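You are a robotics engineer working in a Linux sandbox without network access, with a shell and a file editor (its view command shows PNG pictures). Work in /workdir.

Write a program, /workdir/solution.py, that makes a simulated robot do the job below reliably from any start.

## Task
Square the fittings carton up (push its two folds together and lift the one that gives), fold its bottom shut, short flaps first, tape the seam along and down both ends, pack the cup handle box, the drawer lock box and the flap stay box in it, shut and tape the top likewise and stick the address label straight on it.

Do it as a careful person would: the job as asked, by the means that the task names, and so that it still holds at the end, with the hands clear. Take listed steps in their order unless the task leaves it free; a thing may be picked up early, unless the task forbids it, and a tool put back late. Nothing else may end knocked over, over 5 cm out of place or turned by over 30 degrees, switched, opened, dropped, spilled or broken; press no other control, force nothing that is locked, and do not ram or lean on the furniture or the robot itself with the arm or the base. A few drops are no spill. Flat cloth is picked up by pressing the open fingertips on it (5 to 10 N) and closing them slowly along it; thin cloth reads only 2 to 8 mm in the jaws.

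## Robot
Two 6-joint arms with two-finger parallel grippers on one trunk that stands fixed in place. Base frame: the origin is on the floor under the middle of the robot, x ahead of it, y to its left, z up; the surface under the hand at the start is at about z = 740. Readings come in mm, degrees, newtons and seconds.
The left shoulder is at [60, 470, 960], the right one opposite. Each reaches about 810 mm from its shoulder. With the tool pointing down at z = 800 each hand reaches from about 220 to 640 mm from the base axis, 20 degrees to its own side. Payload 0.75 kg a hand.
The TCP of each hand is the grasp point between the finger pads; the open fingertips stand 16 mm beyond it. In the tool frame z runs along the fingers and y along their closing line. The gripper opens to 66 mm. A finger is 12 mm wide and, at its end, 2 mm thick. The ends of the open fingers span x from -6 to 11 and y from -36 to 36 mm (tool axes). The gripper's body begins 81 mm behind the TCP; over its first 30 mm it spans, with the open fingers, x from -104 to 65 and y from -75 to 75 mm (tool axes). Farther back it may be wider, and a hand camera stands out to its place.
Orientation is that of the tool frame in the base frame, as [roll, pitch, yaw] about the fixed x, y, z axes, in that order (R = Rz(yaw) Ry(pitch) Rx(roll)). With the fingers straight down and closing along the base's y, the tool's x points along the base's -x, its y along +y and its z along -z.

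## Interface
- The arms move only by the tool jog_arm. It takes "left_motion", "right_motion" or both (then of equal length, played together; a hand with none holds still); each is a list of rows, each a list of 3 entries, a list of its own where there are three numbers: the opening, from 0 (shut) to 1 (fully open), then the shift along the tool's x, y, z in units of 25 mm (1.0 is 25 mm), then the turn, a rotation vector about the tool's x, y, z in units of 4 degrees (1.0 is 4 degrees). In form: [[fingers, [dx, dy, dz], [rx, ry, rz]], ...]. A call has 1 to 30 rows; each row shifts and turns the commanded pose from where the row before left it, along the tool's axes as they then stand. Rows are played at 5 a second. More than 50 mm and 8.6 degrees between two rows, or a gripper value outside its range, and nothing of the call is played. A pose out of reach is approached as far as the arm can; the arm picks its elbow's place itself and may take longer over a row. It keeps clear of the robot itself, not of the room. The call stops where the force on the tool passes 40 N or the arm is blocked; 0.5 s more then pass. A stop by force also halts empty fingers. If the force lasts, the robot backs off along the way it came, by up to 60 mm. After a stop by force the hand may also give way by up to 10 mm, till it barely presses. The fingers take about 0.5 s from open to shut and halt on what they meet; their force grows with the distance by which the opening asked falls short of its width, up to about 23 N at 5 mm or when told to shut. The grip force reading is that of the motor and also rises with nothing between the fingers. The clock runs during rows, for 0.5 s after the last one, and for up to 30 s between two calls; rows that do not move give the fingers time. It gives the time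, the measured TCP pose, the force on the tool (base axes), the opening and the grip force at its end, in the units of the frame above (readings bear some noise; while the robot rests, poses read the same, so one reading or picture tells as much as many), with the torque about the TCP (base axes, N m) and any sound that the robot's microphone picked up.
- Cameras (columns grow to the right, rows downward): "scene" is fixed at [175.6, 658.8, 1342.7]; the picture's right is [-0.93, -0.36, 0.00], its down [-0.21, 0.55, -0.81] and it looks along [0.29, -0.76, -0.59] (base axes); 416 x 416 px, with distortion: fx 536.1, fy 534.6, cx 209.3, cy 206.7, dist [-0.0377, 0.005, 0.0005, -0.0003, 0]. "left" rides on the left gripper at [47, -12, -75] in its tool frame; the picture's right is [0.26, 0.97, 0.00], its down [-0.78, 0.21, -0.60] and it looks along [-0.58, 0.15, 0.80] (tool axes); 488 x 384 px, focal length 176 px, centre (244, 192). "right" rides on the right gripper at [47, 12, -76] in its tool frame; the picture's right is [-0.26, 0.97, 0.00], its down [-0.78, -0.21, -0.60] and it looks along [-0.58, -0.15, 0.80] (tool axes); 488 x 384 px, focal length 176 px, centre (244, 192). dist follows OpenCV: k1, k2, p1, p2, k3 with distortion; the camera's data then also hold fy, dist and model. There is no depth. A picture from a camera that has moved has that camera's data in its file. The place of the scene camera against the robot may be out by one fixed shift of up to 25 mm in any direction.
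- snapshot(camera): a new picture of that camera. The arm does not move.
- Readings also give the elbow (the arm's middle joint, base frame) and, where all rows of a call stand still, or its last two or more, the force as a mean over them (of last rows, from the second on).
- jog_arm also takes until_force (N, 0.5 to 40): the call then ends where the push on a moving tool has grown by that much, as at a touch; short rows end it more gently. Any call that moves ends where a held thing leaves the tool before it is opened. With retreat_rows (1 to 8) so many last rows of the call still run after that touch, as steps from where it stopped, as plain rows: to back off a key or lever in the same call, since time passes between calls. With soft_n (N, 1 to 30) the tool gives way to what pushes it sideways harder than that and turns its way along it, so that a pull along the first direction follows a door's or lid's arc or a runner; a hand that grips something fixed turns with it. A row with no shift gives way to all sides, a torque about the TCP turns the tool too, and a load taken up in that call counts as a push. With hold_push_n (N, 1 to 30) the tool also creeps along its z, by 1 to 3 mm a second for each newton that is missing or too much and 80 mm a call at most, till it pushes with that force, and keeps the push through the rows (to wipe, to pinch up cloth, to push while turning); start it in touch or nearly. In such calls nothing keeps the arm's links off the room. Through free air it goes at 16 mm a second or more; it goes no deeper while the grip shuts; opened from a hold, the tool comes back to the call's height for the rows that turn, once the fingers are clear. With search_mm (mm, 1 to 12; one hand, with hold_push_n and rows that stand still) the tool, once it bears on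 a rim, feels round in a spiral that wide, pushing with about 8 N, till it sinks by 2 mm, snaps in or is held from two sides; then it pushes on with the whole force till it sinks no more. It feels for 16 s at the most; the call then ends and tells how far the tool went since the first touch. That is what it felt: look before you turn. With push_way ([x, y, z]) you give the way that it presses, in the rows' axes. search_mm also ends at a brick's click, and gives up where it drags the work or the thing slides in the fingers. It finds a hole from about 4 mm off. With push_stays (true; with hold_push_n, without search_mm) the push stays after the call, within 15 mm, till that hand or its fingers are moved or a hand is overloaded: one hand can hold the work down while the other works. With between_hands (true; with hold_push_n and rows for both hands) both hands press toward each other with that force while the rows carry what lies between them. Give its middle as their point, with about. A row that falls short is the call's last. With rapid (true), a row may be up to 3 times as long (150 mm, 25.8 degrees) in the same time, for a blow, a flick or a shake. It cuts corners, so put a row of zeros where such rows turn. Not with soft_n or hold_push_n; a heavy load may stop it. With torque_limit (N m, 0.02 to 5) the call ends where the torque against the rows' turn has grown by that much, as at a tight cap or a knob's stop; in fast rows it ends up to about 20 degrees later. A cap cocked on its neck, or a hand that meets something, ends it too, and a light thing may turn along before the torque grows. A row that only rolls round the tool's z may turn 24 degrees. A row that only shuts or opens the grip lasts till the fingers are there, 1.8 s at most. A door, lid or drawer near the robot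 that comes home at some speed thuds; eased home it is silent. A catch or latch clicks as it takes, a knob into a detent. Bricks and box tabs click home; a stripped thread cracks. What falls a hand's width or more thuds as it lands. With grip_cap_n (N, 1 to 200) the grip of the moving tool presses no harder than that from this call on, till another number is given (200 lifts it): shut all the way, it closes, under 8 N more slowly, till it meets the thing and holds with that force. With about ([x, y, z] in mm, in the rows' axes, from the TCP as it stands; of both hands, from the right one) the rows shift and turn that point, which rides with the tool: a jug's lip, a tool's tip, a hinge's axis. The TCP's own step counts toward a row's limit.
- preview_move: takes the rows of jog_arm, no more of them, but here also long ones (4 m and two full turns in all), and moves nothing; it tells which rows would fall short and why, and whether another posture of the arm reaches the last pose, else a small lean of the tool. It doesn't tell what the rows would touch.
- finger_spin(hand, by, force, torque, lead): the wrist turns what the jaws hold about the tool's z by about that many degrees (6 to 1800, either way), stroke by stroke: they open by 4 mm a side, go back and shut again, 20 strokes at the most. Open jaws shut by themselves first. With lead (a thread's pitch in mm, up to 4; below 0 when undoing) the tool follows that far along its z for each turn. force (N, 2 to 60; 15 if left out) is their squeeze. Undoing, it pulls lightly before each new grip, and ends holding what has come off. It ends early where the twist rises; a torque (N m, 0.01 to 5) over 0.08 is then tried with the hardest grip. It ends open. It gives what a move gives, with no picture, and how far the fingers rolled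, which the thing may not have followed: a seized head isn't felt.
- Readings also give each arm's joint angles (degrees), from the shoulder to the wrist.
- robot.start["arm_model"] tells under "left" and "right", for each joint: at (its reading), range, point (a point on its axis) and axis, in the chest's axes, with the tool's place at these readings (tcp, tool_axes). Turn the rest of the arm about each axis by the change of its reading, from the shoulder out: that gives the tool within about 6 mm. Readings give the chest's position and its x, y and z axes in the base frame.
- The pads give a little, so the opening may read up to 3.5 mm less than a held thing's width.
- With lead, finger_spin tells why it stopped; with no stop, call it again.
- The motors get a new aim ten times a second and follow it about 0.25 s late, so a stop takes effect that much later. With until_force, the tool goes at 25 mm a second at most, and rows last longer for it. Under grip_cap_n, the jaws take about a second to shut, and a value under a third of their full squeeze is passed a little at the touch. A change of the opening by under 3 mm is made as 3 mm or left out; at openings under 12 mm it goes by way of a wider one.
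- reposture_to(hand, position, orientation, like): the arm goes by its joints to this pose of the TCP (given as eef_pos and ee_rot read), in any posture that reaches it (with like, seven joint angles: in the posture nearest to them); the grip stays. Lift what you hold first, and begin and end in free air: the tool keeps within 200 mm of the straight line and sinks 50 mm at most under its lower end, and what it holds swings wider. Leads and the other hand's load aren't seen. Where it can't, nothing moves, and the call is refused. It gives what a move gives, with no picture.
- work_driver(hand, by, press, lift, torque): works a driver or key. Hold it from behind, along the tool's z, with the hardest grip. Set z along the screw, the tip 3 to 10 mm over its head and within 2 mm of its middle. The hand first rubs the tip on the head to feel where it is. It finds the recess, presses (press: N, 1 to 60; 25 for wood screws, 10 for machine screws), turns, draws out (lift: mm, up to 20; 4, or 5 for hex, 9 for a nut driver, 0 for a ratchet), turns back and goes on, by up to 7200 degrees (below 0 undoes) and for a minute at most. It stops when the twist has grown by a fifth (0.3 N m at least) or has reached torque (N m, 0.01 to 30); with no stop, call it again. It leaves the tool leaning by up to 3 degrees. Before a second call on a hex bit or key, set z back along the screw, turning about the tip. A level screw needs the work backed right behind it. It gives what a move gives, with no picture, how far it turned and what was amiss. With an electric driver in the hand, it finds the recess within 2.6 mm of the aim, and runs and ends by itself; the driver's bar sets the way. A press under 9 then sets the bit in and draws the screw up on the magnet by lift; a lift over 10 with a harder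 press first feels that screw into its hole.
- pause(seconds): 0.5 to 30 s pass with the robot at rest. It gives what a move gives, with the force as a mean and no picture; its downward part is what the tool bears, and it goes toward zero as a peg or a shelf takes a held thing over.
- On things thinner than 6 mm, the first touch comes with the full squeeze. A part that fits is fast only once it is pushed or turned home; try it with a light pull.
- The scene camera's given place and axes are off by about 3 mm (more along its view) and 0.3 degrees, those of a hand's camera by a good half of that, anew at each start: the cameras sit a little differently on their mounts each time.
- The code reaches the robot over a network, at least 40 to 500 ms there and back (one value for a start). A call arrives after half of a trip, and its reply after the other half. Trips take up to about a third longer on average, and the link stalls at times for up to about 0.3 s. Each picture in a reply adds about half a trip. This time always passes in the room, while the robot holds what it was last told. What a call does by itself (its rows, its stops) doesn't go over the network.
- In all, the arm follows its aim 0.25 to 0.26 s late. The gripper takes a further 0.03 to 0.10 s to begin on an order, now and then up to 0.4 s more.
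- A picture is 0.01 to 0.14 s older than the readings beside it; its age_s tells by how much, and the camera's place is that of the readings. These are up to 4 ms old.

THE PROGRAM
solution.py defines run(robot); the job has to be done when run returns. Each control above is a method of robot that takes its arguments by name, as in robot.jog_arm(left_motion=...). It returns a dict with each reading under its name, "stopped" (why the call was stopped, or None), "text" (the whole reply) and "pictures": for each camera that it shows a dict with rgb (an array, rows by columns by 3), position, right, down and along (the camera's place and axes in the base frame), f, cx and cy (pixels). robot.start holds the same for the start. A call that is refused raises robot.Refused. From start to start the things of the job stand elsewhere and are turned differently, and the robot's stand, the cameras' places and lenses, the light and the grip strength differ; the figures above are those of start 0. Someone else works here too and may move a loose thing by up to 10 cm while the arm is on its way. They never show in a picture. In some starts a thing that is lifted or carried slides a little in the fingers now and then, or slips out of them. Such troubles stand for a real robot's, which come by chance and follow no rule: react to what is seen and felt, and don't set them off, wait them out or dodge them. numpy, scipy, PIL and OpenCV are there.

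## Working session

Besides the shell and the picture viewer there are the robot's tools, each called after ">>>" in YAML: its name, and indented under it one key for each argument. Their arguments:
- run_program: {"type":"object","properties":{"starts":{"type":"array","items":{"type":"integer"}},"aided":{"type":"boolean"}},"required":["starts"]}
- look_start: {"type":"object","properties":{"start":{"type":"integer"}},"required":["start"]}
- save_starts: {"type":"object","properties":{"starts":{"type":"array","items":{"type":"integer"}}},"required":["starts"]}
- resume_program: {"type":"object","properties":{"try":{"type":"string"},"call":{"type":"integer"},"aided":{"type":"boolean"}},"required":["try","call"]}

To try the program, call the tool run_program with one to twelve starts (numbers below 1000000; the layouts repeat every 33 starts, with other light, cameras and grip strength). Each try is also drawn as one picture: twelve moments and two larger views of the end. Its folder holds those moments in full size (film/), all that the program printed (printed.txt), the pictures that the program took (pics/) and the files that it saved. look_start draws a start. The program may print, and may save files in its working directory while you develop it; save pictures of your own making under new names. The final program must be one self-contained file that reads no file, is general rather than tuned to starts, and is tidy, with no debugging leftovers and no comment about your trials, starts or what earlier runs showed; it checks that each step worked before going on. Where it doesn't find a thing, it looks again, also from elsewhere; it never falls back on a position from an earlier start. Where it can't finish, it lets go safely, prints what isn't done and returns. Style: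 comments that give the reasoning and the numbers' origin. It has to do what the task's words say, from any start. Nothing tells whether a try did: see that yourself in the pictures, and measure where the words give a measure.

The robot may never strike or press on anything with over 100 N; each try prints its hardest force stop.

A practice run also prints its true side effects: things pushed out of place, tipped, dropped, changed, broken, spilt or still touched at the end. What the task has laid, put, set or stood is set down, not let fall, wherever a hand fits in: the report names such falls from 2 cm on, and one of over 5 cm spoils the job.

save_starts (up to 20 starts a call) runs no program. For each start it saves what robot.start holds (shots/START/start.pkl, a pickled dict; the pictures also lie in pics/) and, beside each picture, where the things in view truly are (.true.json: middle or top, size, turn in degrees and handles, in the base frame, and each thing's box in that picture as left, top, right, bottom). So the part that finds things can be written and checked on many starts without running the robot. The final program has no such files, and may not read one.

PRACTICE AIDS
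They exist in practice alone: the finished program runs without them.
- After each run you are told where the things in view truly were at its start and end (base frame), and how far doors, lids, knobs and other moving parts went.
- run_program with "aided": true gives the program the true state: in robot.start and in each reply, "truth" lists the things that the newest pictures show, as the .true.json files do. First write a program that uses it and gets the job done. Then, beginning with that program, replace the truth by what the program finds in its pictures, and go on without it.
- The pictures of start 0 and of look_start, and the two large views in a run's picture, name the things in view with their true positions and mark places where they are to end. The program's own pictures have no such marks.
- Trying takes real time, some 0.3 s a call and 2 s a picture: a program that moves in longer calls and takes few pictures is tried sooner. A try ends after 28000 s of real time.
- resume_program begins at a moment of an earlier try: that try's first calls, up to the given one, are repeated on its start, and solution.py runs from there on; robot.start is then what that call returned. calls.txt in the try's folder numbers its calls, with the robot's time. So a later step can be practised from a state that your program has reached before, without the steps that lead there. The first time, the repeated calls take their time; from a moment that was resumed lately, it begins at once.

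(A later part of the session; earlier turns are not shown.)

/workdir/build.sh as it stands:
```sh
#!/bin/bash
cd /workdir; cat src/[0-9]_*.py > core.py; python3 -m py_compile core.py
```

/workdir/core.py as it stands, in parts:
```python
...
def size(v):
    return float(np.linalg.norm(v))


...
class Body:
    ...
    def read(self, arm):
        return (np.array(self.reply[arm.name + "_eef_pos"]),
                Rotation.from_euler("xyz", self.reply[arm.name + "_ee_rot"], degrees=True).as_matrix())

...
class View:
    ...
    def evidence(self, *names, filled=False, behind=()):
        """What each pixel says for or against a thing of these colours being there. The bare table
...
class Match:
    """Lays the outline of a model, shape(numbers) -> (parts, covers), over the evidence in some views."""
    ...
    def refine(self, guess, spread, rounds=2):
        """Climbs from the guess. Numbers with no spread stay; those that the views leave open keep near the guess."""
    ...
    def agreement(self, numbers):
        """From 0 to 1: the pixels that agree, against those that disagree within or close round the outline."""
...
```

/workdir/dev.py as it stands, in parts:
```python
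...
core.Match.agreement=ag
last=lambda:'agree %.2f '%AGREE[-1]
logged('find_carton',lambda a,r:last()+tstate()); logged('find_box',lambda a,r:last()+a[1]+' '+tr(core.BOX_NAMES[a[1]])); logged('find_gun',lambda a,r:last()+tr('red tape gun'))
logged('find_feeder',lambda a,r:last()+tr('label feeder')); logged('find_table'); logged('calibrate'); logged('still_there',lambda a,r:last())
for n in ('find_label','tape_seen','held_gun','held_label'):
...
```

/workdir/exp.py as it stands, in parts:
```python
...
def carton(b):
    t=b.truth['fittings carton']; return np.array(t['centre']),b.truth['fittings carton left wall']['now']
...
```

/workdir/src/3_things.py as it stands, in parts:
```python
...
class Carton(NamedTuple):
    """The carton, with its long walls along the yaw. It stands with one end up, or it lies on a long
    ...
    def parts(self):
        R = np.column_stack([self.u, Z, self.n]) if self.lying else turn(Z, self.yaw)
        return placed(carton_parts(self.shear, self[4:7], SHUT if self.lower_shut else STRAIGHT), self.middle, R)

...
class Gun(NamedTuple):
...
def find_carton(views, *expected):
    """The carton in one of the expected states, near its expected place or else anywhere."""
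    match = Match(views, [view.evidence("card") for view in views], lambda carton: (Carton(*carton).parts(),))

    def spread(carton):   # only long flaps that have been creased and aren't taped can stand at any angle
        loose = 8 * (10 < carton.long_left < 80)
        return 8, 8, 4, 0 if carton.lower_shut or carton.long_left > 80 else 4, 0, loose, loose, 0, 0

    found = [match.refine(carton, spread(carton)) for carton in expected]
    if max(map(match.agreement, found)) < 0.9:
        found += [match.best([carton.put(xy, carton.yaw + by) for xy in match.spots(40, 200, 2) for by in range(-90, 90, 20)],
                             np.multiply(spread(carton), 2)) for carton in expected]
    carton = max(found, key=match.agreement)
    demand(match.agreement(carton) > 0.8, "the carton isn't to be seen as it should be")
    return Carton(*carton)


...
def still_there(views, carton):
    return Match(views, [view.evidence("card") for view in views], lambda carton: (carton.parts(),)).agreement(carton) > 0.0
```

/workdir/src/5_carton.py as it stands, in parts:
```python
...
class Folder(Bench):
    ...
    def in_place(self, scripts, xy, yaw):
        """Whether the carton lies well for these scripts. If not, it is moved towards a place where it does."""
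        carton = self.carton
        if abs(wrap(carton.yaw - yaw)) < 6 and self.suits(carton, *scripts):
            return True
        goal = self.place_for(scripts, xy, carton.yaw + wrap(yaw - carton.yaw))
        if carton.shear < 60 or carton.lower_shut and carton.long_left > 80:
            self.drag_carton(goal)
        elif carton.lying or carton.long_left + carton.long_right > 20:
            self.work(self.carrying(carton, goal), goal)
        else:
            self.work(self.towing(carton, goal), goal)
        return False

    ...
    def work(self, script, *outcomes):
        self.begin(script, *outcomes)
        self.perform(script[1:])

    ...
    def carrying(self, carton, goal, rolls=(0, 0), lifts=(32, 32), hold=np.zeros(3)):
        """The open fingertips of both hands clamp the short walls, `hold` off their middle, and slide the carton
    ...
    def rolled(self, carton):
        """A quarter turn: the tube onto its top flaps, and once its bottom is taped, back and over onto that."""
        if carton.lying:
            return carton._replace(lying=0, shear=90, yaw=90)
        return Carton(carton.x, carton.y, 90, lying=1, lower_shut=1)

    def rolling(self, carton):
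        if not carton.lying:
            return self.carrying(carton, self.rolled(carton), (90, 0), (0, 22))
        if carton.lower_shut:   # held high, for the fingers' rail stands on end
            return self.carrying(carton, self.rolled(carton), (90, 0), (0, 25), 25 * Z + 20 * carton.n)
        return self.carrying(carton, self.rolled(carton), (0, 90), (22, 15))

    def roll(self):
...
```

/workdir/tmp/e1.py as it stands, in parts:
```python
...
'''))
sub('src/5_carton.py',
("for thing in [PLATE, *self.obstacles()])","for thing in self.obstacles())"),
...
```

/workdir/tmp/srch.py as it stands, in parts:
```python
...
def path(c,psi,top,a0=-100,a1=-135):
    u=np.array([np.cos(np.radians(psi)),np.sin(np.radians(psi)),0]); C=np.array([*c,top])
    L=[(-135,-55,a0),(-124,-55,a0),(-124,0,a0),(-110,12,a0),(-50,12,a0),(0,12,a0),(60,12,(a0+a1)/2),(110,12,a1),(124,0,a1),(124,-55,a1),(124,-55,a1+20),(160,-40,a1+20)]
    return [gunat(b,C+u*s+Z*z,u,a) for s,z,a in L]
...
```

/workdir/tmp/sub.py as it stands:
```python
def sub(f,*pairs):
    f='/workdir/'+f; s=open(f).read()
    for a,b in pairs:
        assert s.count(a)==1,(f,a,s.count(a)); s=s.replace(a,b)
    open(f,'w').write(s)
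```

```bash
cd /workdir
python3 - <<'E'
import sys; sys.path.insert(0,'tmp')
from sub import sub
sub('src/5_carton.py',
("""        elif carton.lying or carton.long_left + carton.long_right > 20:
            self.work(self.carrying(carton, goal), goal)
""","""        elif carton.lying:
            self.work(self.carrying(carton, goal, (90, 90) if carton.lower_shut else (-90, -90), (0, 0), 25 * Z), goal)
        elif carton.long_left + carton.long_right > 20:
            self.work(self.carrying(carton, goal), goal)
"""),
("""        if not carton.lying:
            return self.carrying(carton, self.rolled(carton), (90, 0), (0, 22))
        if carton.lower_shut:   # held high, for the fingers' rail stands on end
            return self.carrying(carton, self.rolled(carton), (90, 0), (0, 25), 25 * Z + 20 * carton.n)
        return self.carrying(carton, self.rolled(carton), (0, 90), (22, 15))
""","""        \"\"\"Fingertips spread along the 150 mm of the walls hold the open tube square; across them, it would fold up.
        When it lies it is held high, for the fingers' rail then stands on end.\"\"\"
        if not carton.lying:
            return self.carrying(carton, self.rolled(carton), (90, 0), (0, 22))
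        if carton.lower_shut:
            return self.carrying(carton, self.rolled(carton), (90, 0), (0, 25), 25 * Z + 20 * carton.n)
        return self.carrying(carton, self.rolled(carton), (-90, 0), (0, 22), 25 * Z)
"""))
sub('src/3_things.py',
("""    found = [match.refine(carton, spread(carton)) for carton in expected]
""","""    # From its ends, a lying tube that leans one way looks much like one that leans the other.
    expected += tuple(carton._replace(shear=60) for carton in expected if carton.lying and carton.shear > 70 and not carton.lower_shut)
    found = [match.refine(carton, spread(carton)) for carton in expected]
"""),
("""    return Match(views, [view.evidence("card") for view in views], lambda carton: (carton.parts(),)).agreement(carton) > 0.0""",
"""    match = Match(views, [view.evidence("card") for view in views], lambda carton: (Carton(*carton).parts(),))
    seen = match.refine(carton, (6, 6, 3, 0, 0, 0, 0, 0, 0), 1)
    return match.agreement(seen) > 0.85 and size((seen - carton)[:3] * (1, 1, 2)) < 12"""))
E
sed -i "s/logged('still_there',lambda a,r:last())/logged('still_there',lambda a,r:last()+str(REF[-1]))/" dev.py
python3 - <<'E'
s=open('/workdir/dev.py').read()
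s=s.replace("last=lambda:","""REF=[]
_rf=core.Match.refine
def rf(s,g,*a,**k): r=_rf(s,g,*a,**k); REF.append((r-np.array(g,float))[:3].round(1)); return r
core.Match.refine=rf
last=lambda:""")
open('/workdir/dev.py','w').write(s)
E
./build.sh; python3 dry2.py 30 0 1 4 6 7
```

```text
30 ok {'t': 868, 'calls': 307, 'pics': 114, 'rep': 11} cpu 5
   !! roll: left hits plate  @[256. -16. 893.]
0 ok {'t': 928, 'calls': 328, 'pics': 120, 'rep': 13} cpu 7
   !! roll: left hits plate  @[256. -16. 893.]
1 ok {'t': 884, 'calls': 317, 'pics': 117, 'rep': 10} cpu 5
   !! roll: left hits plate  @[256. -16. 893.]
4 ok {'t': 893, 'calls': 319, 'pics': 114, 'rep': 10} cpu 6
   !! roll: left hits plate  @[256. -16. 893.]
6 ok {'t': 831, 'calls': 295, 'pics': 111, 'rep': 10} cpu 5
   !! roll: left hits plate  @[256. -16. 893.]
7 ok {'t': 918, 'calls': 330, 'pics': 117, 'rep': 10} cpu 6
   !! roll: left hits plate  @[256. -16. 893.]
```

```bash
cd /workdir && cat > rs.sh <<'E'
#!/bin/bash
# rs.sh run call [extra args] : make solution.py resume
cd /workdir; ./build.sh; cat > solution.py <<F
import sys; sys.path.insert(0,'/workdir')
import dev
def run(robot): dev.run(robot,resume=('$1',$2),${3:-maxh=0})
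F
E
chmod +x rs.sh; ./rs.sh 061 137
```

```text
(no output)
```

>>> resume_program:
  try: "061_start30"
  call: 137
  aided: true

```text
start 30: the program crashed; ended at 1269 s after 722 calls; force stops 0; side effects: none; picture: runs/062_start30/film.png
truly, at the start (base frame, mm): fittings carton middle [380.0, -155.0, 742.0], turned -90.0 degrees; cup handle box middle [278.0, 141.0, 761.0], turned -115.0 degrees; fittings carton inside top [335.0, -155.0, 818.0], turned -90.0 degrees; drawer lock box middle [369.0, 248.0, 760.0], turned -100.0 degrees; flap stay box middle [473.0, 21.0, 757.0], turned 179.0 degrees; address label middle [505.0, 140.0, 815.0], turned -90.0 degrees; fittings carton left bottom flap middle [295.0, -120.0, 748.0], turned to 0.0 degrees (shut 90.0, open 0.0); fittings carton left wall middle [380.0, -120.0, 748.0], turned to 2.0 degrees (shut 90.0, open 0.0); fittings carton front bottom flap middle [291.0, -155.0, 742.0], turned to 0.0 degrees (shut 90.0, open 0.0); fittings carton left top flap middle [465.0, -120.0, 748.0], turned to 0.0 degrees (shut 90.0, open 0.0); fittings carton front top flap middle [469.0, -155.0, 742.0], turned to 0.0 degrees (shut 90.0, open 0.0); fittings carton back bottom flap middle [291.0, -305.0, 751.0], turned to 0.0 degrees (shut 90.0, open 0.0); fittings carton back wall middle [380.0, -305.0, 751.0], turned to 178.0 degrees (shut 90.0, open 0.0); label feeder middle [531.0, 140.0, 777.0], turned -90.0 degrees; fittings carton right bottom flap middle [295.0, -340.0, 744.0], turned to -0.0 degrees (shut 90.0, open 0.0); fittings carton right wall middle [380.0, -340.0, 744.0], turned to 2.0 degrees (shut 90.0, open 0.0)
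truly, at the end (base frame, mm): fittings carton middle [250.0, -112.0, 866.0], turned -90.0 degrees; cup handle box middle [273.0, 231.0, 761.0], turned -90.0 degrees; fittings carton inside top [327.0, -111.0, 911.0], turned -90.0 degrees; flap stay box middle [484.0, 277.0, 757.0], turned 1.0 degrees; address label middle [505.0, 140.0, 815.0], turned -90.0 degrees; fittings carton front bottom flap middle [250.0, -112.0, 955.0], turned to -0.3 degrees (shut 90.0, open 0.0); fittings carton right bottom flap middle [324.0, -246.0, 951.0], turned to 0.0 degrees (shut 90.0, open 0.0); fittings carton back bottom flap middle [397.0, -156.0, 955.0], turned to -0.0 degrees (shut 90.0, open 0.0); fittings carton left bottom flap middle [323.0, -22.0, 951.0], turned to 0.0 degrees (shut 90.0, open 0.0); fittings carton right wall middle [324.0, -246.0, 866.0], turned to 72.5 degrees (shut 90.0, open 0.0); fittings carton left wall middle [323.0, -22.0, 866.0], turned to 72.5 degrees (shut 90.0, open 0.0); fittings carton back wall middle [397.0, -156.0, 866.0], turned to 107.5 degrees (shut 90.0, open 0.0); fittings carton front top flap middle [250.0, -112.0, 778.0], turned to 0.1 degrees (shut 90.0, open 0.0); fittings carton right top flap middle [324.0, -246.0, 782.0], turned to -0.3 degrees (shut 90.0, open 0.0); fittings carton left top flap middle [323.0, -22.0, 782.0], turned to 0.0 degrees (shut 90.0, open 0.0); fittings carton back top flap middle [397.0, -156.0, 778.0], turned to 0.5 degrees (shut 90.0, open 0.0)
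truly, parts that move: fittings carton left bottom flap turns from 90 (shut) to 0 (open) degrees: 0 at the start, 0 to 0 on the way, 0 at the end; fittings carton left wall turns from 90 (shut) to 0 (open) degrees: 2 at the start, 2 to 135 on the way, 72.5 at the end; fittings carton front bottom flap turns from 90 (shut) to 0 (open) degrees: 0 at the start, -0.8 to 1.7 on the way, -0.3 at the end; fittings carton left top flap turns from 90 (shut) to 0 (open) degrees: 0 at the start, 0 to 0 on the way, 0 at the end; fittings carton front top flap turns from 90 (shut) to 0 (open) degrees: 0 at the start, 0 to 2.9 on the way, 0.1 at the end; fittings carton back bottom flap turns from 90 (shut) to 0 (open) degrees: 0 at the start, 0 to 0 on the way, -0 at the end; fittings carton back wall turns from 90 (shut) to 0 (open) degrees: 178 at the start, 45 to 178 on the way, 107.5 at the end; fittings carton right bottom flap turns from 90 (shut) to 0 (open) degrees: -0 at the start, -0 to 0.1 on the way, 0 at the end
Traceback (most recent call last):
  File "solution.py", line 3, in run
    def run(robot): dev.run(robot,resume=('061',137),maxh=0)
                    ~~~~~~~^^^^^^^^^^^^^^^^^^^^^^^^^^^^^^^^^
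  File "/workdir/dev.py", line 95, in run
    then(job) if then else job.finish()
                           ~~~~~~~~~~^^
  File "/workdir/core.py", line 1595, in finish
    raise Hitch("too many steps have gone wrong")
core.Hitch: too many steps have gone wrong
```

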